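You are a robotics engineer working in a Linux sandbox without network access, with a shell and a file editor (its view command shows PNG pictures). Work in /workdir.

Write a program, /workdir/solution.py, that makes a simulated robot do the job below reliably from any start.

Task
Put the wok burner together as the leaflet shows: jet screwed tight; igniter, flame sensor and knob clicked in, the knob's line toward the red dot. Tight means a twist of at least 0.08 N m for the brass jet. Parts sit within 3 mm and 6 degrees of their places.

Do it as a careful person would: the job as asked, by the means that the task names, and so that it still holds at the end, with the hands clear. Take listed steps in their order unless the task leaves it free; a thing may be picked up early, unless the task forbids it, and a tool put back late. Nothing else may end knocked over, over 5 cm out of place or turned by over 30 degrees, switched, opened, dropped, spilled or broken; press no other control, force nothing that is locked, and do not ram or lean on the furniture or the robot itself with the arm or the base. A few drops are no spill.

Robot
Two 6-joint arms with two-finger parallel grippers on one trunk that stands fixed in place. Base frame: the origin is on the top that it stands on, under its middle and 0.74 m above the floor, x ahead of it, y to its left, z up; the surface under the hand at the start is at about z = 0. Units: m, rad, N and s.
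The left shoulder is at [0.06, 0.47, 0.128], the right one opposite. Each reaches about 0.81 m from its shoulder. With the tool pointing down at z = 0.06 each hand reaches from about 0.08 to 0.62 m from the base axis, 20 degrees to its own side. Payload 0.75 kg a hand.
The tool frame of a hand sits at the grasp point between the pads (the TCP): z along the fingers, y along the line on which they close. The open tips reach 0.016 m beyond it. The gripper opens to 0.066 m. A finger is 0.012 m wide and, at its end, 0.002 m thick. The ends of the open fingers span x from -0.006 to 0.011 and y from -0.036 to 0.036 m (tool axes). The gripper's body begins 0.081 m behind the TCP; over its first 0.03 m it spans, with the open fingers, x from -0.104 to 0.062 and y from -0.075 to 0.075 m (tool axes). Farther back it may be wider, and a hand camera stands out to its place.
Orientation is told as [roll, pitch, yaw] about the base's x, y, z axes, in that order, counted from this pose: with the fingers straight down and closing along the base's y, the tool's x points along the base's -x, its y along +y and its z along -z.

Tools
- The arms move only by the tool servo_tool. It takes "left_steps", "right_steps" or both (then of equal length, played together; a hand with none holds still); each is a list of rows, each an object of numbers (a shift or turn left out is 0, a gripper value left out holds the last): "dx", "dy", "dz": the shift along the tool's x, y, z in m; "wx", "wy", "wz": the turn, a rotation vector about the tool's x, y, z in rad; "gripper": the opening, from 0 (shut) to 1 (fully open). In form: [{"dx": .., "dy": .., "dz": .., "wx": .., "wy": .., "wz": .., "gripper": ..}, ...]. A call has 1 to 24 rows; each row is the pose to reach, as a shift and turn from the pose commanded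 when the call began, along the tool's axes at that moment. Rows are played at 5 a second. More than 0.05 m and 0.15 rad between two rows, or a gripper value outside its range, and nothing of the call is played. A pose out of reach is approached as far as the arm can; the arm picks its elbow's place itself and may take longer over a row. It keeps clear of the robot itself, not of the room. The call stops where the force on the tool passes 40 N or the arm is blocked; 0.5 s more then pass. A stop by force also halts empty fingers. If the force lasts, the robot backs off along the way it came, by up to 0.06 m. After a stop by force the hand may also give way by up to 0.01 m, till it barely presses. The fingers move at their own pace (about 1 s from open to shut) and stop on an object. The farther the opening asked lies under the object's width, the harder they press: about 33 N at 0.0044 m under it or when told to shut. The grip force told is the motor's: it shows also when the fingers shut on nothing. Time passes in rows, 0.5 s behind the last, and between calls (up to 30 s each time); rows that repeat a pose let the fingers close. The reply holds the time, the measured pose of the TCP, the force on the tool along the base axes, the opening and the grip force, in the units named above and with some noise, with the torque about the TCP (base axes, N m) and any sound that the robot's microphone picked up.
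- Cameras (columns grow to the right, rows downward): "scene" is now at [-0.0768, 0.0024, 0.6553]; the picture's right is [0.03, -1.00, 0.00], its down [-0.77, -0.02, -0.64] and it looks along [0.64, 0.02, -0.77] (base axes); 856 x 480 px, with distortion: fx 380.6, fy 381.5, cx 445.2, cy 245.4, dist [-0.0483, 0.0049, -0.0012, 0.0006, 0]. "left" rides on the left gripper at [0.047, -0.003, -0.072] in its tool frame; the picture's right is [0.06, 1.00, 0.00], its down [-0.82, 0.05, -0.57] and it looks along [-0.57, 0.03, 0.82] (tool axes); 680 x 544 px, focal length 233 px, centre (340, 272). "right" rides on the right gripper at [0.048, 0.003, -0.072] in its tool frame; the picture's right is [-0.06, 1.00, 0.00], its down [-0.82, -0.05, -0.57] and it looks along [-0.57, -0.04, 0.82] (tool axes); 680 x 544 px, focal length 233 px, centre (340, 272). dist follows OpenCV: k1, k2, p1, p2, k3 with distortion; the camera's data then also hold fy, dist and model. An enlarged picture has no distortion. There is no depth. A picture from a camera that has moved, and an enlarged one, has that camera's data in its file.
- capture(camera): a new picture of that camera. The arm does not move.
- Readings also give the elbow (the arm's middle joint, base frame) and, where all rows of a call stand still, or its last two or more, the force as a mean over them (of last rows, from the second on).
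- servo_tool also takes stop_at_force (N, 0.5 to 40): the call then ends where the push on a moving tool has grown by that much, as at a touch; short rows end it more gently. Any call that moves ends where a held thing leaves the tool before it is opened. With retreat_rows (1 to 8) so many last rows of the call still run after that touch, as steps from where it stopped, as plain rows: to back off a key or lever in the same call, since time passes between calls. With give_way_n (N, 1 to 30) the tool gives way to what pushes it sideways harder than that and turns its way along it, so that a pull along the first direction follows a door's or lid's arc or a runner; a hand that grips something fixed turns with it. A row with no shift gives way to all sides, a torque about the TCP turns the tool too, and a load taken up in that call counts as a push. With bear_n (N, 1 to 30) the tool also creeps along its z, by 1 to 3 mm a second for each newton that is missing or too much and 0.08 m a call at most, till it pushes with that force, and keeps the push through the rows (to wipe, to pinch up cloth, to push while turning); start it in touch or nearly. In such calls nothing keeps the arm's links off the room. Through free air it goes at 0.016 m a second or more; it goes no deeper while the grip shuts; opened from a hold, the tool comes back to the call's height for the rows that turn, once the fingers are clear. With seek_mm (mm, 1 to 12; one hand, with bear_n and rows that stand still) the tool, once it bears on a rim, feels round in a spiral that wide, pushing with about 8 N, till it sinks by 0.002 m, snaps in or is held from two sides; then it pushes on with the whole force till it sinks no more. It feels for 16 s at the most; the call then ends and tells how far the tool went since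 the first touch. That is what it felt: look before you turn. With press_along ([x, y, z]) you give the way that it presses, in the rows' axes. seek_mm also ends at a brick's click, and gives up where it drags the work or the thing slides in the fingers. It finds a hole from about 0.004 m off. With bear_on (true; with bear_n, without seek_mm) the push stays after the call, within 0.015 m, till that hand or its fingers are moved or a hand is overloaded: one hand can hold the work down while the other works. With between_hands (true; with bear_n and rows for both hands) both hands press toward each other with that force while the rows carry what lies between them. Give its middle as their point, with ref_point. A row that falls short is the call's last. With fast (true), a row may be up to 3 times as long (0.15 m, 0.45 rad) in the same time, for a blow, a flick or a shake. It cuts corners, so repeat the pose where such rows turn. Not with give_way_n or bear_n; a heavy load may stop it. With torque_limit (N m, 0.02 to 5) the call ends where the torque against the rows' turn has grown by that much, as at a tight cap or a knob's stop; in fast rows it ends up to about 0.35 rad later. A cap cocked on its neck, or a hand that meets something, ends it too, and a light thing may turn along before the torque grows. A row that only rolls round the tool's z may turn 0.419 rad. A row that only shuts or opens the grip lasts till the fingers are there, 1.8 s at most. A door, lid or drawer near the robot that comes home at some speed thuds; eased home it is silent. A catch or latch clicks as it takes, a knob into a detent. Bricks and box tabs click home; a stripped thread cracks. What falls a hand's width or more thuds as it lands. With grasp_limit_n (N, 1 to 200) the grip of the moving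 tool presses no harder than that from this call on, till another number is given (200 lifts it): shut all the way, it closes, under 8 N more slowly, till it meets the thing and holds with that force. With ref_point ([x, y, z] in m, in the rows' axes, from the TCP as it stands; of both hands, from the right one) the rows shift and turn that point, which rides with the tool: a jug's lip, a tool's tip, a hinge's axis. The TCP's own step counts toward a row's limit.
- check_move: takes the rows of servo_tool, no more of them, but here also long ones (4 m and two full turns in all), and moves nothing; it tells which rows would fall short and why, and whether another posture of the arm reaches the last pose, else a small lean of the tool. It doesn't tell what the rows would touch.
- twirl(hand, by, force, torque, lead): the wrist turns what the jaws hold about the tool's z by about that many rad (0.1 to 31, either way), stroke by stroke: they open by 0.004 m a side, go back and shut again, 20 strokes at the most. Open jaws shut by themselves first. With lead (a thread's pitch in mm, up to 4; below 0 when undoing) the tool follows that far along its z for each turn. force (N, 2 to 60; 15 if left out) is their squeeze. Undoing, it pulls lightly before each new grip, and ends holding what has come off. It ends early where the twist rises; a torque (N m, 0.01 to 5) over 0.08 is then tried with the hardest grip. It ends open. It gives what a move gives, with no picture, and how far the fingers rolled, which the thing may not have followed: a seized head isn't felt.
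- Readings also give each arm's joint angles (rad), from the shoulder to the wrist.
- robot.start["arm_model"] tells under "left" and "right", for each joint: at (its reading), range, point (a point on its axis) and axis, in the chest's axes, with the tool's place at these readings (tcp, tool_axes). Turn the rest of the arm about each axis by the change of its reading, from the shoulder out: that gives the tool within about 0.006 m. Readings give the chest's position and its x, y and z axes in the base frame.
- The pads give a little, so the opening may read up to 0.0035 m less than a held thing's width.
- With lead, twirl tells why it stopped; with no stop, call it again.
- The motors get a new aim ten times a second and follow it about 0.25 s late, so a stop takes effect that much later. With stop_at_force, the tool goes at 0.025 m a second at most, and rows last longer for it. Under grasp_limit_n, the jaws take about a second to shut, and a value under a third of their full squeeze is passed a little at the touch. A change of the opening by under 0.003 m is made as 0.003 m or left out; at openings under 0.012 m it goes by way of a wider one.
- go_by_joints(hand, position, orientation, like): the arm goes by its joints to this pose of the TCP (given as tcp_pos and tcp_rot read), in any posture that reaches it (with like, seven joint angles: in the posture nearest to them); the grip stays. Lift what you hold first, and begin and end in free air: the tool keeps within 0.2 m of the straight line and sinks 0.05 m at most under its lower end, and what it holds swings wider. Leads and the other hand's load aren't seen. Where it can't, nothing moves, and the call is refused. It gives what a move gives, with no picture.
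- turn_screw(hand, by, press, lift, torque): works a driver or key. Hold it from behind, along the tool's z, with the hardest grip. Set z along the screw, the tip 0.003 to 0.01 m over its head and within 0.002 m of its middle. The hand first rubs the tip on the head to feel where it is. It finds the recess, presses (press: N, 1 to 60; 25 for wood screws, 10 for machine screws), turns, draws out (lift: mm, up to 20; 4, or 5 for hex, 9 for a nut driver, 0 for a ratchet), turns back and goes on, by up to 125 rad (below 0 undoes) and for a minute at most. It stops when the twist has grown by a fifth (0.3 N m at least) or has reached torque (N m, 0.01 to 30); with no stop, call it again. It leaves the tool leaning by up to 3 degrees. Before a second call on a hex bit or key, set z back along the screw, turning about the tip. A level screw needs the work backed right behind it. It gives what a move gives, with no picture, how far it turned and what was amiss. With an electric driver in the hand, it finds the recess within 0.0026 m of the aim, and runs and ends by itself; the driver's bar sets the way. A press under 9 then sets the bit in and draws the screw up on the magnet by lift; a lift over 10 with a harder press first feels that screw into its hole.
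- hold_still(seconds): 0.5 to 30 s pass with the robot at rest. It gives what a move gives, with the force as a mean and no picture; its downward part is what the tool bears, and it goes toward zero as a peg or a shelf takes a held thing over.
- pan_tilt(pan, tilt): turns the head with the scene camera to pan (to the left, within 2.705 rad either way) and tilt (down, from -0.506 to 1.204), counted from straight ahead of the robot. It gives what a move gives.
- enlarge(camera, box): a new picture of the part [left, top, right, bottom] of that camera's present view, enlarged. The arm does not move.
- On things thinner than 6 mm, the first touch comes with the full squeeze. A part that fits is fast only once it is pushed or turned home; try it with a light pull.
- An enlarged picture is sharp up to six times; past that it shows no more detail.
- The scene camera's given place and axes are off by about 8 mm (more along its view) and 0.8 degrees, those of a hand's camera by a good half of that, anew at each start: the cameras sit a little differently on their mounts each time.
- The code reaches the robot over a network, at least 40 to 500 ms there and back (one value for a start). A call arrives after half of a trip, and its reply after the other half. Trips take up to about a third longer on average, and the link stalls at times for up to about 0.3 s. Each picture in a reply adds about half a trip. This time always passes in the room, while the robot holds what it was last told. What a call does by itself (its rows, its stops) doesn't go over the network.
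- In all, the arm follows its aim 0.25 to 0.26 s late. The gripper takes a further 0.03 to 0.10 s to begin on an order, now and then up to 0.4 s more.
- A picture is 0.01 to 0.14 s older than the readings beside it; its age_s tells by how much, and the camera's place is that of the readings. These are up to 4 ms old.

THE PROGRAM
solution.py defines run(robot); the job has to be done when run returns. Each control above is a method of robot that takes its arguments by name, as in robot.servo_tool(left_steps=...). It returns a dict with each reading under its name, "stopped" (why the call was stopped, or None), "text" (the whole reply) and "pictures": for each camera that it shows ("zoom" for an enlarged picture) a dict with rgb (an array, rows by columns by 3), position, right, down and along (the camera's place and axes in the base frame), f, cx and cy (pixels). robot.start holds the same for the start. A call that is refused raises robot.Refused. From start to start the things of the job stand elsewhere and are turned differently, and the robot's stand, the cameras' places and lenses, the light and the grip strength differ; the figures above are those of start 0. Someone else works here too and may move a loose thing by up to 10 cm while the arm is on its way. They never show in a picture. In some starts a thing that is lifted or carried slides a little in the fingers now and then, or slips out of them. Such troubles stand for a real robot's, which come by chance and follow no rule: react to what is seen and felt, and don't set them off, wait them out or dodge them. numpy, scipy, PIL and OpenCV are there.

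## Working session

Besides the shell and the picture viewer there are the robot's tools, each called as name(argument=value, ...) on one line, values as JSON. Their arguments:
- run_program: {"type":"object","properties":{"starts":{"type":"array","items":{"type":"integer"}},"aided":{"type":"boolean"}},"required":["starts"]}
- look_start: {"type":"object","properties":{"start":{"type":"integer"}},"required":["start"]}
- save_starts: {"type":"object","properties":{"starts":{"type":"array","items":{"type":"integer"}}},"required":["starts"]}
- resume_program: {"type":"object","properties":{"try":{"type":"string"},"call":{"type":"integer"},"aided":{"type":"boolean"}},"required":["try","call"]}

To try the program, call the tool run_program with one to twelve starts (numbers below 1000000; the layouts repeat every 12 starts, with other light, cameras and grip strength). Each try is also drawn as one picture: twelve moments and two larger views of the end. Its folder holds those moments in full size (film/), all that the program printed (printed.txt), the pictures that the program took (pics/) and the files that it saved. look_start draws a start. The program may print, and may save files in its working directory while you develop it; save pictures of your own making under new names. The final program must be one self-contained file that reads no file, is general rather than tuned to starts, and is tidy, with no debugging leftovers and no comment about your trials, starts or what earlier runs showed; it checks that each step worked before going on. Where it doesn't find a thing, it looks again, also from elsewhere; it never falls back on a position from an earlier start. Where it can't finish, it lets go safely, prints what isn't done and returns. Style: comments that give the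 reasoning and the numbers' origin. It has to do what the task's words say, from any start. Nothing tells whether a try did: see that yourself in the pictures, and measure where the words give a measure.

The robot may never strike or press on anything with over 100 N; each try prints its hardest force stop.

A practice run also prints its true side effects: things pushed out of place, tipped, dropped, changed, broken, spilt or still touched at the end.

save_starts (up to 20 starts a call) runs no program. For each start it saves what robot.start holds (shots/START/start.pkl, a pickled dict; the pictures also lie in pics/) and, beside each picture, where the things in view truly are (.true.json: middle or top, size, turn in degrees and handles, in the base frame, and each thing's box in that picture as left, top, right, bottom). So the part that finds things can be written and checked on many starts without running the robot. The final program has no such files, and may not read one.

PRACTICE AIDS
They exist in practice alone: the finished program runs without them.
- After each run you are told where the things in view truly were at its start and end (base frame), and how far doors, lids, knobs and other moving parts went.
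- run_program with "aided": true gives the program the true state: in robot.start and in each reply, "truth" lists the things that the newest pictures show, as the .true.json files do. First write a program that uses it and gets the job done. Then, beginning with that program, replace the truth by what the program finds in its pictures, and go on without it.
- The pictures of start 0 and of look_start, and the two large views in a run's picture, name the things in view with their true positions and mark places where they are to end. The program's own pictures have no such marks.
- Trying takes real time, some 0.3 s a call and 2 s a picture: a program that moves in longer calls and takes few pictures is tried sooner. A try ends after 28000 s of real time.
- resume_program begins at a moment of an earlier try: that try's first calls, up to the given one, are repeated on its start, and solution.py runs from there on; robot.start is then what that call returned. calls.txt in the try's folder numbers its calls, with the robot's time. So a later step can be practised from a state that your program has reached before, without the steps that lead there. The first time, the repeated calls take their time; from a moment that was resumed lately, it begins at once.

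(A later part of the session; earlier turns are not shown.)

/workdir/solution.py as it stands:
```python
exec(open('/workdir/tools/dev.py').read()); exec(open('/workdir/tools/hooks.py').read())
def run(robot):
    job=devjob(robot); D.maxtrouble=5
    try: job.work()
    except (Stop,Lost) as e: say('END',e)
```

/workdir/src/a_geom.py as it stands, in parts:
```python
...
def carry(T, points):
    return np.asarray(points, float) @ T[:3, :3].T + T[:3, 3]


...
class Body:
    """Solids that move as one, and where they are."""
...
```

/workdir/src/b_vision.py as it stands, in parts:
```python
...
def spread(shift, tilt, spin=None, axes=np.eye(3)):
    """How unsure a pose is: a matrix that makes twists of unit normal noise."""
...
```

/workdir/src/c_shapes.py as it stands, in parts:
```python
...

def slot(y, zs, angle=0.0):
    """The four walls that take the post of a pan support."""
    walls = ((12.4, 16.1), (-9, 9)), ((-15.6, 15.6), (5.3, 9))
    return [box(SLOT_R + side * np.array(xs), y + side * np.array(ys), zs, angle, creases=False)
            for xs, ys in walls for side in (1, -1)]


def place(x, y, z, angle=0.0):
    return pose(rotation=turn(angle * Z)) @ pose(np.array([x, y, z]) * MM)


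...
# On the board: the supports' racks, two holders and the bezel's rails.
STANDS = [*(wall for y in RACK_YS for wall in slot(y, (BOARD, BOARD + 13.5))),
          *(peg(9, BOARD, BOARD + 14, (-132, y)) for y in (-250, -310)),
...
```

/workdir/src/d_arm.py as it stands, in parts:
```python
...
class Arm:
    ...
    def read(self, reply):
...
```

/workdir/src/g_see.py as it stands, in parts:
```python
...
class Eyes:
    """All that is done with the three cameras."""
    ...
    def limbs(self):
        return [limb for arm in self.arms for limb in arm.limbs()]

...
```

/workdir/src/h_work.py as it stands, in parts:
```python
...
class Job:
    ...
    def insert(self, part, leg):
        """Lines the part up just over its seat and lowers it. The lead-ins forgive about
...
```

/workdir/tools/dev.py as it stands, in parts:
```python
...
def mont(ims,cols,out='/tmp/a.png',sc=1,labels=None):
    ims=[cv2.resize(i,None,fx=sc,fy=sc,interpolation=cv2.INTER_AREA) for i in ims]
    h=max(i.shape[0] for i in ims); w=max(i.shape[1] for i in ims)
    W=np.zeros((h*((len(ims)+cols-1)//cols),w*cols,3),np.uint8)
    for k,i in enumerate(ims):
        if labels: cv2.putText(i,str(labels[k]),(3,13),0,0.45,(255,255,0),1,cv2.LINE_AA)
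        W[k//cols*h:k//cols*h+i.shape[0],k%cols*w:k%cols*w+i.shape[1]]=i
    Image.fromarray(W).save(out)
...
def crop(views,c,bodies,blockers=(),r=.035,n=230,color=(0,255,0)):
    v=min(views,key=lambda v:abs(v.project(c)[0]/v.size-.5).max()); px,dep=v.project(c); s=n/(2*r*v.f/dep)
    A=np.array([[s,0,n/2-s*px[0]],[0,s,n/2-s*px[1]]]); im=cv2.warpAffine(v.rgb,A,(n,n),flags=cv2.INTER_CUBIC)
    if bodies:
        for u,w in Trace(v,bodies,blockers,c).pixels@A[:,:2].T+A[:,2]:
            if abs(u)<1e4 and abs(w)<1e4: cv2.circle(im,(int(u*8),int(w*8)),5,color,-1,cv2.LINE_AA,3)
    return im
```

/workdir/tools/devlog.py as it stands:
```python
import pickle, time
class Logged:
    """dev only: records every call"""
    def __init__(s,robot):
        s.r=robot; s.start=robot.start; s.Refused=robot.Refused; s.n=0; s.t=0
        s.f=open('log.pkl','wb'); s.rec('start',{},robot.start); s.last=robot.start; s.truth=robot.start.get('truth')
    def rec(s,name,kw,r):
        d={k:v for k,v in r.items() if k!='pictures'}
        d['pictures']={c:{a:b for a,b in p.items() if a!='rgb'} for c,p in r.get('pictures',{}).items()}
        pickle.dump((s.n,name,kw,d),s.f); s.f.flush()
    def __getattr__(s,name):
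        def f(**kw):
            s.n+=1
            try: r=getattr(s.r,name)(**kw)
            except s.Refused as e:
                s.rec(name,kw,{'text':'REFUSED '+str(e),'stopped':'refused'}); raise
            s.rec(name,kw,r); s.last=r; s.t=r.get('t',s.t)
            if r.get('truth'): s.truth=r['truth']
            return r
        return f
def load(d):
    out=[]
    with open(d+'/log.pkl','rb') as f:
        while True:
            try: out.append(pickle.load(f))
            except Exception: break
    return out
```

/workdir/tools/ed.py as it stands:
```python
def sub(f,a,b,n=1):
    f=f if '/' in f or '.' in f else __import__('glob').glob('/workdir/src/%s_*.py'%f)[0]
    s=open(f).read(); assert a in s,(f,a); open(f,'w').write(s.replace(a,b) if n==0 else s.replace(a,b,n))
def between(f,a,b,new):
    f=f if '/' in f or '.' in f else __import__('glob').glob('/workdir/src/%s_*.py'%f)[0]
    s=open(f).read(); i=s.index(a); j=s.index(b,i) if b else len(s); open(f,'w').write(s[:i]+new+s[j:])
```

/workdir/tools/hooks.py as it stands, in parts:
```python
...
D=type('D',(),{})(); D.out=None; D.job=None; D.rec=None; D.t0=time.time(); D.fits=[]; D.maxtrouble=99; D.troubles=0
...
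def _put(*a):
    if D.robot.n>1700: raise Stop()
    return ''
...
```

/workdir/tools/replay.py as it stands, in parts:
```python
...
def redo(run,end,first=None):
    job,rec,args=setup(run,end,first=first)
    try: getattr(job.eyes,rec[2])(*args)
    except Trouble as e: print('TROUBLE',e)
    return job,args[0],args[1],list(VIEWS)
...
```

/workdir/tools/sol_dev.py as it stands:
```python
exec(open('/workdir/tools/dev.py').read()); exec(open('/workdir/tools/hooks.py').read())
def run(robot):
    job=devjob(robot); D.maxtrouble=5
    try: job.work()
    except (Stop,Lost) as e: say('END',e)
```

View /tmp/a.png

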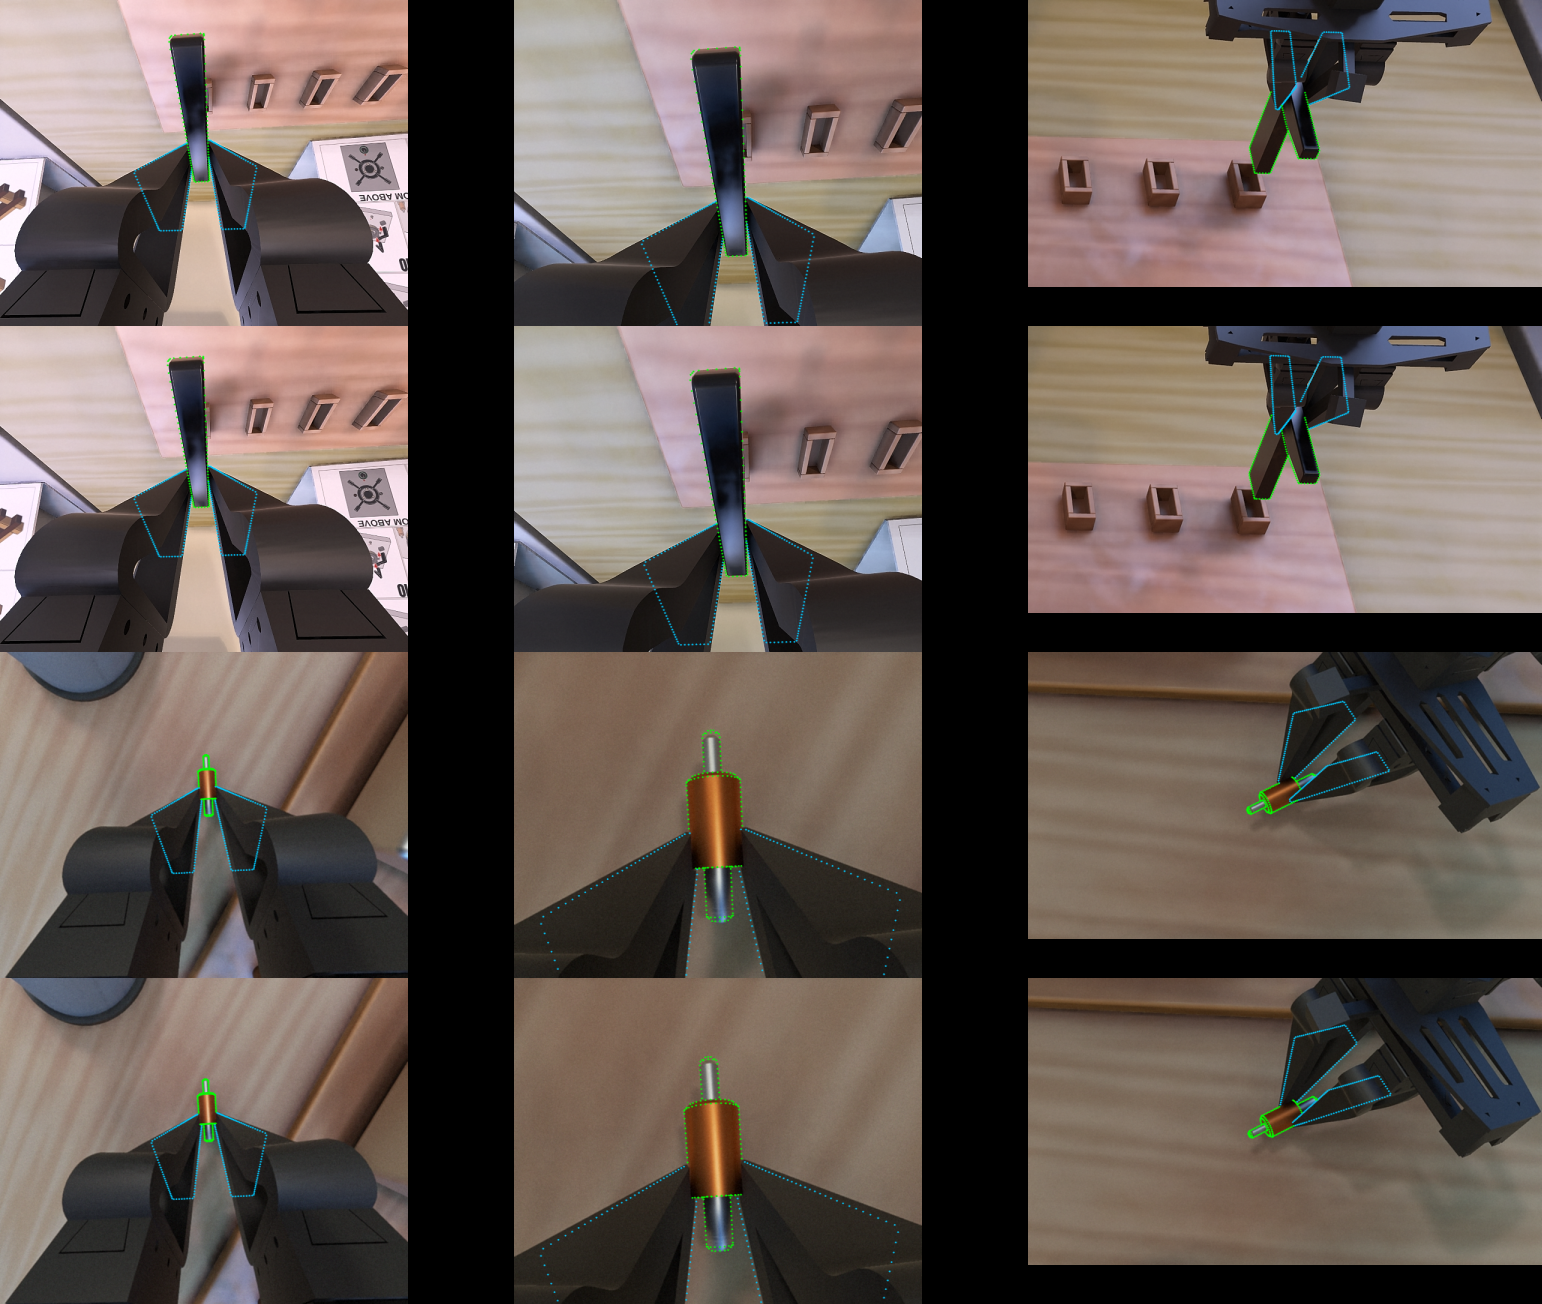

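```bash
cd /workdir && cat > /tmp/p3.py <<'E'
__name__='x'; exec(open('/workdir/tools/replay.py').read())
Eyes.side_views=lambda *a:[]
job,arm,p,vs=redo('027_start154',923); D.out=open('/dev/null','w')
def mk(xi,xo,yi,yo,h,cr):
    walls=((xi,xo),(-yo,yo)),((-xi,xi),(yi,yo))
    return Body([box(SLOT_R+s*np.array(xs),y+s*np.array(ys),(BOARD,BOARD+h),creases=cr) for y in RACK_YS for xs,ys in walls for s in(1,-1)],job.bench.stands.T)
def sc(par,cr):
    return [Fit([v],[mk(*par,cr)],job.eyes.limbs()+[p],p.centre,spread(1.5*MM,.1*DEG),MM,False).support for v in vs]
for cr in(False,True):
    par=np.array([12.4,16.1,5.3,9,13.5]); print(cr,sc(par,cr))
    for it in range(2):
        for k in range(5):
            par=max([par+d*np.eye(5)[k] for d in(-.6,-.3,0,.3,.6)],key=lambda q:sum(sc(q,cr)))
    print(par,sc(par,cr))
b=mk(*par,True); c=carry(b.T,np.array([108,-310,-38])*MM); ims=[]
for v in vs[1:]:
    f=Fit([v],[b],job.eyes.limbs()+[p],p.centre,spread(1.5*MM,.1*DEG),MM,False)
    ims+=[crop([v],c,[],r=.03,n=400),crop([v],c,[b.at(f.M@b.T)],r=.03,n=400)]
mont(ims,4)
E
python3 /tmp/p3.py
```

```text
 917     0    seen_at right [-0.2 -0.   0.5  0.2  0.  -0. ] left [-0.  -0.1  0.   0.1  0.  -0. ]
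 917     0 find_hand True 0.55/913 (0.2s) 
 917     0 measure right pan support at [ 108.8 -372.8  -15.1] tilt 1.1 yaw -0.7 ERR [ 7.   0.9 -1.3] tilt 1/0 0.55/913 0.46/467 0.74/214 (0.4s) 
False [0.5877811923535702, 0.5662673515971757, 0.4483020946488875]
[12.7 16.4  5.9  9.3 13.8] [0.6592142032895377, 0.6862669461308056, 0.5488372444824464]
True [0.596009795733336, 0.5691230925168421, 0.4515105580203371]
[12.7 16.4  5.9  9.3 13.8] [0.6635819235850081, 0.6918214995562297, 0.567630902689661]
```

View /tmp/a.png

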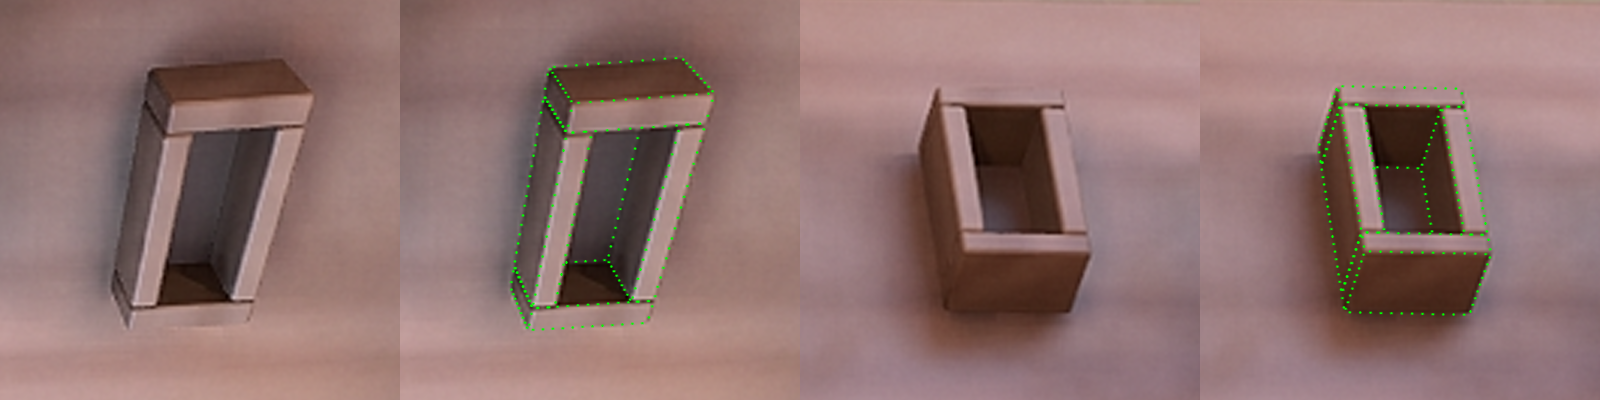

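```bash
cd /workdir && python3 - <<'E'
import sys; sys.path.insert(0,'tools')
from ed import *
between('c','def slot(y','def place(','''def slot(y, zs, angle=0.0, wider=0.0):
    """The four walls that take the post of a pan support."""
    x0, x1, y0, y1 = np.add((12.4, 16.1, 5.3, 9), wider)
    return [box(SLOT_R + side * np.array(xs), y + side * np.array(ys), zs, angle, creases=False)
            for xs, ys in (((x0, x1), (-y1, y1)), ((0.5 - x1, x1 - 0.5), (y0, y1))) for side in (1, -1)]


''')
sub('c','slot(y, (BOARD, BOARD + 13.5))','slot(y, (BOARD, BOARD + 13.8), wider=0.35)')
E
sed -i 's/^def mk.*/sys.exit()\n&/' /tmp/p3.py; python3 /tmp/p3.py; sed -i 's/D.robot.n>1700/D.robot.n>2000/' tools/hooks.py; sed -i 's/maxtrouble=5/maxtrouble=8/' tools/sol_dev.py; cp tools/sol_dev.py solution.py; python3 tools/plans.py 0,10 support knob | cut -c1-200
```

```text
 917     0    seen_at right [-1.1  0.2  1.4 -0.2 -0.  -0.2] left [-0.5  0.2  0.7 -0.2 -0.1 -0.1]
 917     0 find_hand True 0.66/911 (0.2s) 
 917     0 measure right pan support at [ 108.6 -372.4  -14.9] tilt 0.9 yaw -0.7 ERR [ 6.7  1.1 -1.1] tilt 1/0 0.66/911 0.58/467 0.76/213 (0.4s) 
LAYOUT 0
   pan support n100 tot 6.4 room [12. 12.] | R th-7 [lean-8 c0.0] [-76. -76.   0.][lean-8 c0.2] | L th-7 [lean-8 c0.1] [lean-8 c0.0] 1.1s [13, 34] 1.0s
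   pan support n8 tot 6.3 room [12. 12.] | R th-38 [lean-38 c0.7] [lean-38 c2.6] 0.2s [18, 12] 0.4s
   pan support n2 tot 5.3 room [12. 12.] | R th23 [lean23 c1.3] [lean23 c1.0] 0.1s [10, 9] 0.3s
   pan support n2 tot 3.2 room [12. 12.] | R th7 [lean8 c0.2] [lean8 c0.0] 0.1s [16, 20] 0.4s
   knob n154 tot 4.6 room [12. 12.] | R th7 [lean8 c0.1] [lean8 c1.5] 1.9s [17, 19] 0.3s
LAYOUT 10
   pan support n92 tot 6.3 room [12. 12.] | R th7 [lean8 c0.2] [-76. -76.   0.][lean8 c0.0] | L th-0 [lean0 c0.1] [lean0 c0.0] 0.9s [15, 21] 0.4s
   pan support n12 tot 6.5 room [12. 12.] | R th7 [lean8 c0.2] [-76. -76.   0.][lean8 c0.0] | L th-7 [lean-8 c0.1] [lean-8 c0.2] 0.2s [16, 21] 0.5s
   pan support n8 tot 5.5 room [12. 12.] | R th23 [lean23 c1.3] [lean23 c1.2] 0.2s [10, 9] 0.3s
   pan support n6 tot 5.0 room [12. 12.] | R th-0 [lean0 c1.2] [lean0 c0.8] 0.1s [15, 20] 0.3s
   knob n98 tot 5.4 room [12. 12.] | R th30 [lean30 c0.5] [lean30 c1.9] 1.2s [17, 34] 1.6s
```

run_program(starts=[156,157,158,159,160,161,162,163,164,165,166,167], aided=true)

```text
start 156: the program ran to its end; ended at 1005 s after 1237 calls; force stops 8, the hardest at 57 N; side effects: none; picture: runs/028_start156/film.png
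truly, at the start (base frame, m): grey mixing tube middle [0.274, 0.262, 0.02], turned -40.0 degrees; grey burner head middle [0.428, 0.256, 0.019], turned -93.0 degrees; large brass flame ring middle [0.423, 0.433, 0.014], turned 141.0 degrees; black cover ring middle [0.249, 0.425, 0.013], turned 109.0 degrees; small brass crown middle [0.303, -0.154, 0.016], turned -93.0 degrees; black centre disc middle [0.299, -0.239, 0.014], turned -93.0 degrees; black pan support arm middle [0.433, -0.15, 0.046], turned -3.0 degrees; black pan support arm middle [0.431, -0.21, 0.046], turned -3.0 degrees; black pan support arm middle [0.428, -0.27, 0.046], turned -3.0 degrees; black pan support arm middle [0.425, -0.33, 0.046], turned -3.0 degrees; green bezel middle [0.3, -0.329, 0.018], turned -93.0 degrees; brass jet middle [0.201, -0.178, 0.016], turned -89.0 degrees; white igniter middle [0.247, -0.155, 0.013], turned -96.0 degrees; copper flame sensor middle [0.18, -0.39, 0.005], turned -96.0 degrees; black control knob middle [0.135, -0.27, 0.006], turned 133.0 degrees; steel burner base middle [0.347, 0.044, 0.039], turned -93.0 degrees
truly, at the end (base frame, m): grey mixing tube middle [0.359, 0.044, 0.065], turned -152.0 degrees; grey burner head middle [0.372, 0.284, 0.019], turned -93.0 degrees; large brass flame ring middle [0.423, 0.433, 0.014], turned 141.0 degrees; black cover ring middle [0.249, 0.425, 0.013], turned 109.0 degrees; small brass crown middle [0.303, -0.154, 0.016], turned -93.0 degrees; black centre disc middle [0.299, -0.239, 0.014], turned -93.0 degrees; black pan support arm middle [0.434, -0.15, 0.046], turned -3.0 degrees; black pan support arm middle [0.431, -0.21, 0.046], turned -3.0 degrees; black pan support arm middle [0.428, -0.27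, 0.046], turned -3.0 degrees; black pan support arm middle [0.425, -0.33, 0.046], turned -3.0 degrees; green bezel middle [0.3, -0.329, 0.018], turned -93.0 degrees; brass jet middle [0.36, 0.044, 0.065], turned -136.0 degrees; white igniter middle [0.363, 0.113, 0.075], turned 66.0 degrees; copper flame sensor middle [0.356, -0.025, 0.075], turned 68.0 degrees; black control knob middle [0.135, -0.27, 0.006], turned 133.0 degrees; steel burner base middle [0.347, 0.044, 0.039], turned -93.0 degrees
the right arm was stopped (right hand): the force on the tool passed its limit at 57 N (the readings are from after the stop); the commanded pose is now the measured one; trying again
the right arm was stopped (right hand): the force on the tool passed its limit at 50 N (the readings are from after the stop); the commanded pose is now the measured one; trying again
the right arm was stopped (right hand): the force on the tool passed its limit at 48 N (the readings are from after the stop); the commanded pose is now the measured one; trying again
the right arm was stopped (right hand): the force on the tool passed its limit at 49 N (the readings are from after the stop); the commanded pose is now the measured one; trying again
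the right arm was stopped (right hand): the force on the tool passed its limit at 47 N (the readings are from after the stop); the commanded pose is now the measured one; trying again
the right arm was stopped (right hand): the force on the tool passed its limit at 50 N (the readings are from after the stop); the commanded pose is now the measured one; trying again
the right arm was stopped (right hand): the force on the tool passed its limit at 50 N (the readings are from after the stop); the commanded pose is now the measured one; trying again
the right arm was stopped (right hand): the force on the tool passed its limit at 48 N (the readings are from after the stop); the commanded pose is now the measured one; trying again
the burner head is not where it was seen; trying again

start 157: the program ran to its end; ended at 1201 s after 1022 calls; force stops 0; side effects: none; picture: runs/028_start157/film.png
truly, at the start (base frame, m): grey mixing tube middle [0.161, 0.212, 0.014], turned 65.0 degrees; grey burner head middle [0.421, 0.197, 0.018], turned -88.0 degrees; large brass flame ring middle [0.371, 0.375, 0.013], turned 107.0 degrees; black cover ring middle [0.222, 0.336, 0.012], turned 82.0 degrees; small brass crown middle [0.334, -0.199, 0.015], turned 172.0 degrees; black centre disc middle [0.371, -0.3, 0.013], turned 41.0 degrees; black pan support arm middle [0.462, -0.207, 0.045], turned 2.0 degrees; black pan support arm middle [0.464, -0.267, 0.045], turned 2.0 degrees; black pan support arm middle [0.466, -0.327, 0.045], turned 2.0 degrees; black pan support arm middle [0.469, -0.387, 0.045], turned 2.0 degrees; green bezel middle [0.344, -0.397, 0.017], turned -88.0 degrees; brass jet middle [0.164, -0.091, 0.003], turned -74.0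 degrees; white igniter middle [0.327, -0.443, 0.012], turned 12.0 degrees; copper flame sensor middle [0.18, -0.323, 0.0], turned 136.0 degrees; black control knob middle [0.268, -0.467, 0.012], turned 96.0 degrees; steel burner base middle [0.359, -0.021, 0.038], turned -88.0 degrees
truly, at the end (base frame, m): grey mixing tube middle [0.372, -0.021, 0.064], turned -145.0 degrees; grey burner head middle [0.372, -0.021, 0.082], turned 152.0 degrees; large brass flame ring middle [0.372, -0.021, 0.09], turned -53.0 degrees; black cover ring middle [0.372, -0.021, 0.096], turned -75.0 degrees; small brass crown middle [0.372, -0.021, 0.092], turned -71.0 degrees; black centre disc middle [0.372, -0.02, 0.101], turned -118.0 degrees; black pan support arm middle [0.315, -0.081, 0.09], turned -132.0 degrees; black pan support arm middle [0.432, -0.077, 0.09], turned -43.0 degrees; black pan support arm middle [0.428, 0.041, 0.09], turned 47.0 degrees; black pan support arm middle [0.31, 0.036, 0.09], turned 137.0 degrees; green bezel middle [0.257, -0.025, 0.054], turned -64.0 degrees; brass jet middle [0.371, -0.02, 0.064], turned 146.0 degrees; white igniter middle [0.369, 0.049, 0.074], turned -49.0 degrees; copper flame sensor middle [0.374, -0.089, 0.074], turned -80.0 degrees; black control knob middle [0.256, -0.025, 0.068], turned -90.0 degrees
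the pan support has slipped out of the right hand; trying again
the pan support has slipped out of the right hand; trying again

start 158: the program ran to its end; ended at 1525 s after 1060 calls; force stops 0; side effects: none; picture: runs/028_start158/film.png
truly, at the start (base frame, m): grey mixing tube middle [0.267, 0.302, 0.025], turned 159.0 degrees; grey burner head middle [0.425, 0.302, 0.024], turned -89.0 degrees; large brass flame ring middle [0.489, 0.467, 0.018], turned -153.0 degrees; black cover ring middle [0.266, 0.454, 0.018], turned -52.0 degrees; small brass crown middle [0.329, -0.115, 0.021], turned -89.0 degrees; black centre disc middle [0.348, -0.189, 0.019], turned -51.0 degrees; black pan support arm middle [0.459, -0.102, 0.051], turned 1.0 degrees; black pan support arm middle [0.46, -0.162, 0.051], turned 1.0 degrees; black pan support arm middle [0.462, -0.222, 0.051], turned 1.0 degrees; black pan support arm middle [0.463, -0.282, 0.051], turned 1.0 degrees; green bezel middle [0.338, -0.29, 0.022], turned -89.0 degrees; brass jet middle [0.155, -0.137, 0.008], turned 17.0 degrees; white igniter middle [0.17, -0.135, 0.006], turned 0.0 degrees; copper flame sensor middle [0.175, -0.347, 0.006], turned 48.0 degrees; black control knob middle [0.206, -0.276, 0.023], turned 116.0 degrees; steel burner base middle [0.36, 0.086, 0.044], turned -89.0 degrees
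truly, at the end (base frame, m): grey mixing tube middle [0.372, 0.086, 0.07], turned 124.0 degrees; grey burner head middle [0.372, 0.086, 0.088], turned -89.0 degrees; large brass flame ring middle [0.372, 0.086, 0.095], turned 130.0 degrees; black cover ring middle [0.371, 0.086, 0.102], turned -98.0 degrees; small brass crown middle [0.371, 0.086, 0.098], turned -161.0 degrees; black centre disc middle [0.372, 0.086, 0.107], turned 72.0 degrees; black pan support arm middle [0.315, 0.026, 0.096], turned -134.0 degrees; black pan support arm middle [0.432, 0.029, 0.096], turned -43.0 degrees; black pan support arm middle [0.429, 0.146, 0.096], turned 46.0 degrees; black pan support arm middle [0.312, 0.144, 0.096], turned 137.0 degrees; green bezel middle [0.257, 0.084, 0.059], turned -38.0 degrees; white igniter middle [0.371, 0.155, 0.079], turned -111.0 degrees; copper flame sensor middle [0.374, 0.017, 0.079], turned -98.0 degrees; black control knob middle [0.257, 0.084, 0.074], turned -89.0 degrees

start 159: the program ran to its end; ended at 1056 s after 957 calls; force stops 0; side effects: none; picture: runs/028_start159/film.png
truly, at the start (base frame, m): grey mixing tube middle [0.125, 0.181, 0.009], turned -59.0 degrees; grey burner head middle [0.389, 0.187, 0.02], turned -161.0 degrees; large brass flame ring middle [0.373, 0.344, 0.014], turned -2.0 degrees; black cover ring middle [0.171, 0.301, 0.014], turned 17.0 degrees; small brass crown middle [0.52, -0.441, 0.017], turned 125.0 degrees; black centre disc middle [0.374, -0.334, 0.015], turned -151.0 degrees; black pan support arm middle [0.457, -0.207, 0.047], turned 5.0 degrees; black pan support arm middle [0.462, -0.267, 0.047], turned 5.0 degrees; black pan support arm middle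 [0.467, -0.327, 0.047], turned 5.0 degrees; black pan support arm middle [0.472, -0.387, 0.047], turned 5.0 degrees; green bezel middle [0.348, -0.403, 0.018], turned -85.0 degrees; brass jet middle [0.161, -0.27, 0.004], turned -174.0 degrees; white igniter middle [0.2, -0.22, 0.014], turned -46.0 degrees; copper flame sensor middle [0.304, -0.418, 0.015], turned -177.0 degrees; black control knob middle [0.273, -0.328, 0.019], turned -160.0 degrees; steel burner base middle [0.345, -0.026, 0.04], turned -85.0 degrees
truly, at the end (base frame, m): grey mixing tube middle [0.357, -0.026, 0.066], turned 55.0 degrees; grey burner head middle [0.357, -0.026, 0.084], turned 154.0 degrees; large brass flame ring middle [0.357, -0.026, 0.091], turned -38.0 degrees; black cover ring middle [0.357, -0.026, 0.098], turned -151.0 degrees; small brass crown middle [0.357, -0.026, 0.094], turned -173.0 degrees; black centre disc middle [0.357, -0.026, 0.103], turned -115.0 degrees; black pan support arm middle [0.303, -0.09, 0.092], turned -130.0 degrees; black pan support arm middle [0.42, -0.079, 0.092], turned -40.0 degrees; black pan support arm middle [0.41, 0.037, 0.092], turned 50.0 degrees; black pan support arm middle [0.294, 0.028, 0.092], turned 140.0 degrees; green bezel middle [0.242, -0.036, 0.055], turned -70.0 degrees; brass jet middle [0.357, -0.026, 0.066], turned -85.0 degrees; white igniter middle [0.351, 0.043, 0.076], turned -45.0 degrees; copper flame sensor middle [0.363, -0.095, 0.076], turned -94.0 degrees; black control knob middle [0.242, -0.036, 0.07], turned -84.0 degrees
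the flame ring is not where it was seen; trying again

start 160: the program ran to its end; ended at 1396 s after 1056 calls; force stops 1, the hardest at 41 N; side effects: none; picture: runs/028_start160/film.png
truly, at the start (base frame, m): grey mixing tube middle [0.252, 0.313, 0.024], turned 97.0 degrees; grey burner head middle [0.473, 0.225, 0.022], turned -97.0 degrees; large brass flame ring middle [0.59, 0.39, 0.015], turned 46.0 degrees; black cover ring middle [0.355, 0.432, 0.017], turned -103.0 degrees; small brass crown middle [0.3, -0.42, 0.014], turned 40.0 degrees; black centre disc middle [0.309, -0.259, 0.017], turned -97.0 degrees; black pan support arm middle [0.449, -0.18, 0.05], turned -7.0 degrees; black pan support arm middle [0.442, -0.24, 0.05], turned -7.0 degrees; black pan support arm middle [0.435, -0.299, 0.05], turned -7.0 degrees; black pan support arm middle [0.428, -0.359, 0.05], turned -7.0 degrees; green bezel middle [0.303, -0.349, 0.021], turned -97.0 degrees; brass jet middle [0.264, -0.214, 0.019], turned -154.0 degrees; white igniter middle [0.208, -0.139, 0.017], turned -3.0 degrees; copper flame sensor middle [0.186, -0.249, 0.017], turned 55.0 degrees; black control knob middle [0.139, -0.349, 0.01], turned 35.0 degrees; steel burner base middle [0.377, 0.02, 0.043], turned -97.0 degrees
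truly, at the end (base frame, m): grey mixing tube middle [0.388, 0.016, 0.069], turned -72.0 degrees; grey burner head middle [0.388, 0.015, 0.086], turned 23.0 degrees; large brass flame ring middle [0.388, 0.016, 0.094], turned -33.0 degrees; black cover ring middle [0.388, 0.015, 0.101], turned 147.0 degrees; small brass crown middle [0.388, 0.016, 0.097], turned 165.0 degrees; black centre disc middle [0.387, 0.016, 0.106], turned -167.0 degrees; black pan support arm middle [0.322, -0.035, 0.095], turned -142.0 degrees; black pan support arm middle [0.439, -0.05, 0.095], turned -53.0 degrees; black pan support arm middle [0.454, 0.067, 0.095], turned 38.0 degrees; black pan support arm middle [0.338, 0.082, 0.095], turned 128.0 degrees; green bezel middle [0.274, 0.031, 0.058], turned 179.0 degrees; white igniter middle [0.397, 0.084, 0.078], turned -94.0 degrees; copper flame sensor middle [0.379, -0.053, 0.078], turned -89.0 degrees; black control knob middle [0.274, 0.031, 0.072], turned -98.0 degrees
the right arm was stopped (right hand): the force on the tool passed its limit at 41 N (the readings are from after the stop); the commanded pose is now the measured one; trying again
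the bezel has slipped out of the right hand; trying again

start 161: the program ran to its end; ended at 1311 s after 1139 calls; force stops 2, the hardest at 44 N; side effects: none; picture: runs/028_start161/film.png
truly, at the start (base frame, m): grey mixing tube middle [0.237, 0.244, 0.017], turned 160.0 degrees; grey burner head middle [0.507, 0.25, 0.016], turned -84.0 degrees; large brass flame ring middle [0.456, 0.452, 0.011], turned -3.0 degrees; black cover ring middle [0.244, 0.378, 0.01], turned -12.0 degrees; small brass crown middle [0.336, -0.152, 0.013], turned -92.0 degrees; black centre disc middle [0.346, -0.259, 0.011], turned 132.0 degrees; black pan support arm middle [0.466, -0.148, 0.043], turned -2.0 degrees; black pan support arm middle [0.463, -0.208, 0.043], turned -2.0 degrees; black pan support arm middle [0.461, -0.268, 0.043], turned -2.0 degrees; black pan support arm middle [0.458, -0.328, 0.043], turned -2.0 degrees; green bezel middle [0.333, -0.327, 0.015], turned -92.0 degrees; brass jet middle [0.188, -0.072, 0.001], turned 153.0 degrees; white igniter middle [0.166, -0.148, -0.002], turned 30.0 degrees; copper flame sensor middle [0.184, -0.387, -0.002], turned -14.0 degrees; black control knob middle [0.144, -0.329, 0.003], turned 5.0 degrees; steel burner base middle [0.378, 0.046, 0.036], turned -92.0 degrees
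truly, at the end (base frame, m): grey mixing tube middle [0.391, 0.046, 0.062], turned -135.0 degrees; grey burner head middle [0.391, 0.046, 0.08], turned -93.0 degrees; large brass flame ring middle [0.391, 0.046, 0.088], turned -139.0 degrees; black cover ring middle [0.391, 0.045, 0.094], turned 11.0 degrees; small brass crown middle [0.391, 0.045, 0.09], turned -151.0 degrees; black centre disc middle [0.391, 0.045, 0.099], turned 117.0 degrees; black pan support arm middle [0.33, -0.011, 0.088], turned -137.0 degrees; black pan support arm middle [0.447, -0.015, 0.088], turned -47.0 degrees; black pan support arm middle [0.452, 0.102, 0.088], turned 43.0 degrees; black pan support arm middle [0.335, 0.107, 0.088], turned 132.0 degrees; green bezel middle [0.276, 0.051, 0.052], turned -56.0 degrees; white igniter middle [0.394, 0.115, 0.072], turned -88.0 degrees; copper flame sensor middle [0.388, -0.023, 0.072], turned -101.0 degrees; black control knob middle [0.276, 0.051, 0.066], turned -92.0 degrees
the flame ring has slipped out of the left hand; trying again
the left arm was stopped (left hand): the force on the tool passed its limit at 44 N (the readings are from after the stop); the commanded pose is now the measured one; trying again
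the right arm was stopped (right hand): the force on the tool passed its limit at 40 N (the readings are from after the stop); the commanded pose is now the measured one; trying again
the fingers shut to 0 mm on the pan support; trying again

start 162: the program ran to its end; ended at 1161 s after 1146 calls; force stops 0; side effects: none; picture: runs/028_start162/film.png
truly, at the start (base frame, m): grey mixing tube middle [0.143, 0.23, 0.01], turned 108.0 degrees; grey burner head middle [0.343, 0.323, 0.02], turned -1.0 degrees; large brass flame ring middle [0.508, 0.477, 0.015], turned -125.0 degrees; black cover ring middle [0.306, 0.531, 0.014], turned -164.0 degrees; small brass crown middle [0.328, -0.102, 0.018], turned -89.0 degrees; black centre disc middle [0.379, -0.17, 0.015], turned 30.0 degrees; black pan support arm middle [0.457, -0.09, 0.048], turned 1.0 degrees; black pan support arm middle [0.458, -0.15, 0.048], turned 1.0 degrees; black pan support arm middle [0.459, -0.21, 0.048], turned 1.0 degrees; black pan support arm middle [0.46, -0.27, 0.048], turned 1.0 degrees; green bezel middle [0.335, -0.277, 0.019], turned -89.0 degrees; brass jet middle [0.178, 0.012, 0.005], turned -158.0 degrees; white igniter middle [0.276, -0.177, 0.015], turned -70.0 degrees; copper flame sensor middle [0.18, -0.233, 0.003], turned 129.0 degrees; black control knob middle [0.156, -0.321, 0.008], turned -116.0 degrees; steel burner base middle [0.359, 0.098, 0.041], turned -89.0 degrees
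truly, at the end (base frame, m): grey mixing tube middle [0.371, 0.098, 0.067], turned 159.0 degrees; grey burner head middle [0.371, 0.098, 0.084], turned -93.0 degrees; large brass flame ring middle [0.371, 0.097, 0.092], turned -103.0 degrees; black cover ring middle [0.37, 0.097, 0.099], turned 94.0 degrees; small brass crown middle [0.371, 0.098, 0.095], turned 175.0 degrees; black centre disc middle [0.371, 0.099, 0.104], turned 118.0 degrees; black pan support arm middle [0.313, 0.039, 0.093], turned -134.0 degrees; black pan support arm middle [0.431, 0.041, 0.093], turned -45.0 degrees; black pan support arm middle [0.429, 0.158, 0.093], turned 46.0 degrees; black pan support arm middle [0.312, 0.156, 0.093], turned 136.0 degrees; green bezel middle [0.256, 0.097, 0.056], turned 106.0 degrees; white igniter middle [0.37, 0.168, 0.076], turned -113.0 degrees; copper flame sensor middle [0.373, 0.03, 0.076], turned -84.0 degrees; black control knob middle [0.256, 0.097, 0.07], turned -91.0 degrees

start 163: the program ran to its end; ended at 1324 s after 1119 calls; force stops 1, the hardest at 40 N; side effects: none; picture: runs/028_start163/film.png
truly, at the start (base frame, m): grey mixing tube middle [0.174, 0.269, 0.01], turned -121.0 degrees; grey burner head middle [0.447, 0.259, 0.021], turned -96.0 degrees; large brass flame ring middle [0.475, 0.446, 0.016], turned 164.0 degrees; black cover ring middle [0.298, 0.418, 0.015], turned 139.0 degrees; small brass crown middle [0.352, -0.369, 0.018], turned 149.0 degrees; black centre disc middle [0.295, -0.169, 0.016], turned -172.0 degrees; black pan support arm middle [0.432, -0.147, 0.048], turned -6.0 degrees; black pan support arm middle [0.426, -0.207, 0.048], turned -6.0 degrees; black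 pan support arm middle [0.42, -0.266, 0.048], turned -6.0 degrees; black pan support arm middle [0.414, -0.326, 0.048], turned -6.0 degrees; green bezel middle [0.289, -0.319, 0.02], turned -96.0 degrees; brass jet middle [0.148, -0.121, 0.006], turned 115.0 degrees; white igniter middle [0.272, -0.229, 0.015], turned 5.0 degrees; copper flame sensor middle [0.174, -0.278, 0.015], turned 139.0 degrees; black control knob middle [0.134, -0.221, 0.008], turned 69.0 degrees; steel burner base middle [0.355, 0.052, 0.041], turned -96.0 degrees
truly, at the end (base frame, m): grey mixing tube middle [0.368, 0.05, 0.067], turned -174.0 degrees; grey burner head middle [0.368, 0.05, 0.085], turned -95.0 degrees; large brass flame ring middle [0.367, 0.051, 0.093], turned -180.0 degrees; black cover ring middle [0.368, 0.05, 0.099], turned 111.0 degrees; small brass crown middle [0.368, 0.051, 0.095], turned 168.0 degrees; black centre disc middle [0.368, 0.051, 0.104], turned -166.0 degrees; black pan support arm middle [0.304, -0.002, 0.093], turned -141.0 degrees; black pan support arm middle [0.42, -0.014, 0.093], turned -51.0 degrees; black pan support arm middle [0.432, 0.103, 0.093], turned 39.0 degrees; black pan support arm middle [0.315, 0.115, 0.093], turned 129.0 degrees; green bezel middle [0.253, 0.062, 0.057], turned 103.0 degrees; white igniter middle [0.375, 0.119, 0.077], turned -131.0 degrees; copper flame sensor middle [0.361, -0.018, 0.077], turned -59.0 degrees; black control knob middle [0.253, 0.062, 0.071], turned -94.0 degrees
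the fingers shut to 17 mm on the centre disc; trying again
the right arm was stopped (right hand): the force on the tool passed its limit at 40 N (the readings are from after the stop); the commanded pose is now the measured one; trying again
the pan support has slipped out of the right hand; trying again

start 164: the program ran to its end; ended at 1379 s after 1009 calls; force stops 1, the hardest at 40 N; side effects: none; picture: runs/028_start164/film.png
truly, at the start (base frame, m): grey mixing tube middle [0.143, 0.23, 0.003], turned 78.0 degrees; grey burner head middle [0.465, 0.279, 0.014], turned -6.0 degrees; large brass flame ring middle [0.528, 0.453, 0.007], turned 53.0 degrees; black cover ring middle [0.312, 0.399, 0.008], turned -65.0 degrees; small brass crown middle [0.333, -0.14, 0.011], turned -89.0 degrees; black centre disc middle [0.525, -0.379, 0.003], turned -67.0 degrees; black pan support arm middle [0.463, -0.128, 0.041], turned 1.0 degrees; black pan support arm middle [0.464, -0.188, 0.041], turned 1.0 degrees; black pan support arm middle [0.465, -0.248, 0.041], turned 1.0 degrees; black pan support arm middle [0.466, -0.308, 0.041], turned 1.0 degrees; green bezel middle [0.341, -0.315, 0.013], turned -89.0 degrees; brass jet middle [0.225, -0.184, 0.011], turned 39.0 degrees; white igniter middle [0.217, -0.121, 0.008], turned -41.0 degrees; copper flame sensor middle [0.158, -0.227, -0.004], turned 111.0 degrees; black control knob middle [0.178, -0.358, 0.001], turned -38.0 degrees; steel burner base middle [0.364, 0.061, 0.034], turned -89.0 degrees
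truly, at the end (base frame, m): grey mixing tube middle [0.377, 0.061, 0.06], turned 37.0 degrees; grey burner head middle [0.377, 0.061, 0.078], turned -89.0 degrees; large brass flame ring middle [0.377, 0.061, 0.086], turned 56.0 degrees; black cover ring middle [0.377, 0.061, 0.092], turned -70.0 degrees; small brass crown middle [0.377, 0.061, 0.088], turned -105.0 degrees; black centre disc middle [0.377, 0.061, 0.097], turned 111.0 degrees; black pan support arm middle [0.319, 0.001, 0.086], turned -134.0 degrees; black pan support arm middle [0.436, 0.003, 0.086], turned -44.0 degrees; black pan support arm middle [0.434, 0.121, 0.086], turned 46.0 degrees; black pan support arm middle [0.317, 0.118, 0.086], turned 136.0 degrees; green bezel middle [0.261, 0.059, 0.05], turned 113.0 degrees; white igniter middle [0.375, 0.13, 0.07], turned -83.0 degrees; copper flame sensor middle [0.378, -0.008, 0.07], turned -92.0 degrees; black control knob middle [0.261, 0.059, 0.064], turned -88.0 degrees
the right arm was stopped (right hand): the force on the tool passed its limit at 40 N (the readings are from after the stop); the commanded pose is now the measured one; trying again

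start 165: the program ran to its end; ended at 977 s after 962 calls; force stops 0; side effects: none; picture: runs/028_start165/film.png
truly, at the start (base frame, m): grey mixing tube middle [0.245, 0.158, 0.019], turned -122.0 degrees; grey burner head middle [0.441, 0.2, 0.018], turned -86.0 degrees; large brass flame ring middle [0.512, 0.383, 0.012], turned -59.0 degrees; black cover ring middle [0.225, 0.392, 0.012], turned 140.0 degrees; small brass crown middle [0.597, -0.366, 0.01], turned -174.0 degrees; black centre disc middle [0.413, -0.281, 0.013], turned 68.0 degrees; black pan support arm middle [0.495, -0.203, 0.045], turned 4.0 degrees; black pan support arm middle [0.499, -0.262, 0.045], turned 4.0 degrees; black pan support arm middle [0.504, -0.322, 0.045], turned 4.0 degrees; black pan support arm middle [0.508, -0.382, 0.045], turned 4.0 degrees; green bezel middle [0.384, -0.396, 0.016], turned -86.0 degrees; brass jet middle [0.238, -0.226, 0.014], turned 97.0 degrees; white igniter middle [0.185, -0.2, 0.0], turned 27.0 degrees; copper flame sensor middle [0.2, -0.401, 0.0], turned -142.0 degrees; black control knob middle [0.278, -0.457, 0.017], turned -72.0 degrees; steel burner base middle [0.386, -0.02, 0.038], turned -86.0 degrees
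truly, at the end (base frame, m): grey mixing tube middle [0.399, -0.019, 0.064], turned -43.0 degrees; grey burner head middle [0.4, -0.019, 0.082], turned 37.0 degrees; large brass flame ring middle [0.4, -0.019, 0.089], turned 170.0 degrees; black cover ring middle [0.4, -0.018, 0.096], turned -68.0 degrees; small brass crown middle [0.4, -0.019, 0.092], turned 167.0 degrees; black centre disc middle [0.399, -0.019, 0.101], turned -80.0 degrees; black pan support arm middle [0.345, -0.081, 0.09], turned -130.0 degrees; black pan support arm middle [0.462, -0.073, 0.09], turned -41.0 degrees; black pan support arm middle [0.454, 0.044, 0.09], turned 49.0 degrees; black pan support arm middle [0.336, 0.036, 0.09], turned 139.0 degrees; green bezel middle [0.285, -0.027, 0.053], turned -71.0 degrees; brass jet middle [0.399, -0.019, 0.064], turned 144.0 degrees; white igniter middle [0.394, 0.05, 0.074], turned -116.0 degrees; copper flame sensor middle [0.404, -0.088, 0.074], turned -40.0 degrees; black control knob middle [0.284, -0.027, 0.068], turned -85.0 degrees
the cover ring has slipped out of the left hand; trying again

start 166: the program ran to its end; ended at 1474 s after 1193 calls; force stops 0; side effects: none; picture: runs/028_start166/film.png
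truly, at the start (base frame, m): grey mixing tube middle [0.22, 0.256, 0.022], turned -13.0 degrees; grey burner head middle [0.449, 0.295, 0.021], turned -92.0 degrees; large brass flame ring middle [0.497, 0.463, 0.016], turned 180.0 degrees; black cover ring middle [0.336, 0.485, 0.015], turned 33.0 degrees; small brass crown middle [0.328, -0.116, 0.018], turned -92.0 degrees; black centre disc middle [0.366, -0.202, 0.016], turned 148.0 degrees; black pan support arm middle [0.458, -0.111, 0.048], turned -2.0 degrees; black pan support arm middle [0.456, -0.171, 0.048], turned -2.0 degrees; black pan support arm middle [0.454, -0.231, 0.048], turned -2.0 degrees; black pan support arm middle [0.451, -0.291, 0.048], turned -2.0 degrees; green bezel middle [0.326, -0.291, 0.02], turned -92.0 degrees; brass jet middle [0.16, -0.088, 0.006], turned -130.0 degrees; white igniter middle [0.179, -0.18, 0.003], turned -68.0 degrees; copper flame sensor middle [0.209, -0.363, 0.003], turned -47.0 degrees; black control knob middle [0.163, -0.311, 0.008], turned 105.0 degrees; steel burner base middle [0.37, 0.083, 0.041], turned -92.0 degrees
truly, at the end (base frame, m): grey mixing tube middle [0.383, 0.082, 0.067], turned 45.0 degrees; grey burner head middle [0.383, 0.082, 0.085], turned -92.0 degrees; large brass flame ring middle [0.383, 0.082, 0.093], turned 171.0 degrees; black cover ring middle [0.383, 0.082, 0.099], turned -38.0 degrees; small brass crown middle [0.383, 0.083, 0.095], turned -157.0 degrees; black centre disc middle [0.384, 0.083, 0.104], turned -58.0 degrees; black pan support arm middle [0.322, 0.026, 0.093], turned -137.0 degrees; black pan support arm middle [0.439, 0.022, 0.093], turned -47.0 degrees; black pan support arm middle [0.444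, 0.139, 0.093], turned 43.0 degrees; black pan support arm middle [0.327, 0.143, 0.093], turned 133.0 degrees; green bezel middle [0.269, 0.087, 0.057], turned -32.0 degrees; white igniter middle [0.386, 0.152, 0.077], turned 44.0 degrees; copper flame sensor middle [0.38, 0.014, 0.077], turned -107.0 degrees; black control knob middle [0.268, 0.087, 0.071], turned -91.0 degrees

start 167: the program ran to its end; ended at 1325 s after 970 calls; force stops 0; side effects: none; picture: runs/028_start167/film.png
truly, at the start (base frame, m): grey mixing tube middle [0.268, 0.142, 0.019], turned -45.0 degrees; grey burner head middle [0.389, 0.184, 0.018], turned -165.0 degrees; large brass flame ring middle [0.417, 0.336, 0.013], turned 180.0 degrees; black cover ring middle [0.265, 0.359, 0.012], turned 96.0 degrees; small brass crown middle [0.326, -0.237, 0.015], turned -86.0 degrees; black centre disc middle [0.561, -0.435, 0.003], turned 59.0 degrees; black pan support arm middle [0.455, -0.218, 0.045], turned 4.0 degrees; black pan support arm middle [0.459, -0.278, 0.045], turned 4.0 degrees; black pan support arm middle [0.463, -0.338, 0.045], turned 4.0 degrees; black pan support arm middle [0.467, -0.398, 0.045], turned 4.0 degrees; green bezel middle [0.343, -0.411, 0.017], turned -86.0 degrees; brass jet middle [0.205, -0.309, 0.015], turned 73.0 degrees; white igniter middle [0.212, -0.233, 0.012], turned -43.0 degrees; copper flame sensor middle [0.154, -0.372, 0.0], turned -178.0 degrees; black control knob middle [0.231, -0.47, 0.017], turned -76.0 degrees; steel burner base middle [0.346, -0.035, 0.038], turned -86.0 degrees
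truly, at the end (base frame, m): grey mixing tube middle [0.359, -0.035, 0.064], turned 35.0 degrees; grey burner head middle [0.359, -0.035, 0.082], turned -86.0 degrees; large brass flame ring middle [0.359, -0.035, 0.09], turned -139.0 degrees; black cover ring middle [0.359, -0.034, 0.096], turned 136.0 degrees; small brass crown middle [0.359, -0.035, 0.092], turned 24.0 degrees; black centre disc middle [0.36, -0.034, 0.101], turned 91.0 degrees; black pan support arm middle [0.304, -0.097, 0.09], turned -131.0 degrees; black pan support arm middle [0.421, -0.089, 0.09], turned -41.0 degrees; black pan support arm middle [0.413, 0.028, 0.09], turned 49.0 degrees; black pan support arm middle [0.296, 0.02, 0.09], turned 139.0 degrees; green bezel middle [0.244, -0.043, 0.054], turned -66.0 degrees; brass jet middle [0.358, -0.035, 0.064], turned 118.0 degrees; white igniter middle [0.354, 0.034, 0.074], turned -70.0 degrees; copper flame sensor middle [0.363, -0.104, 0.074], turned -66.0 degrees; black control knob middle [0.244, -0.043, 0.068], turned -85.0 degrees
```

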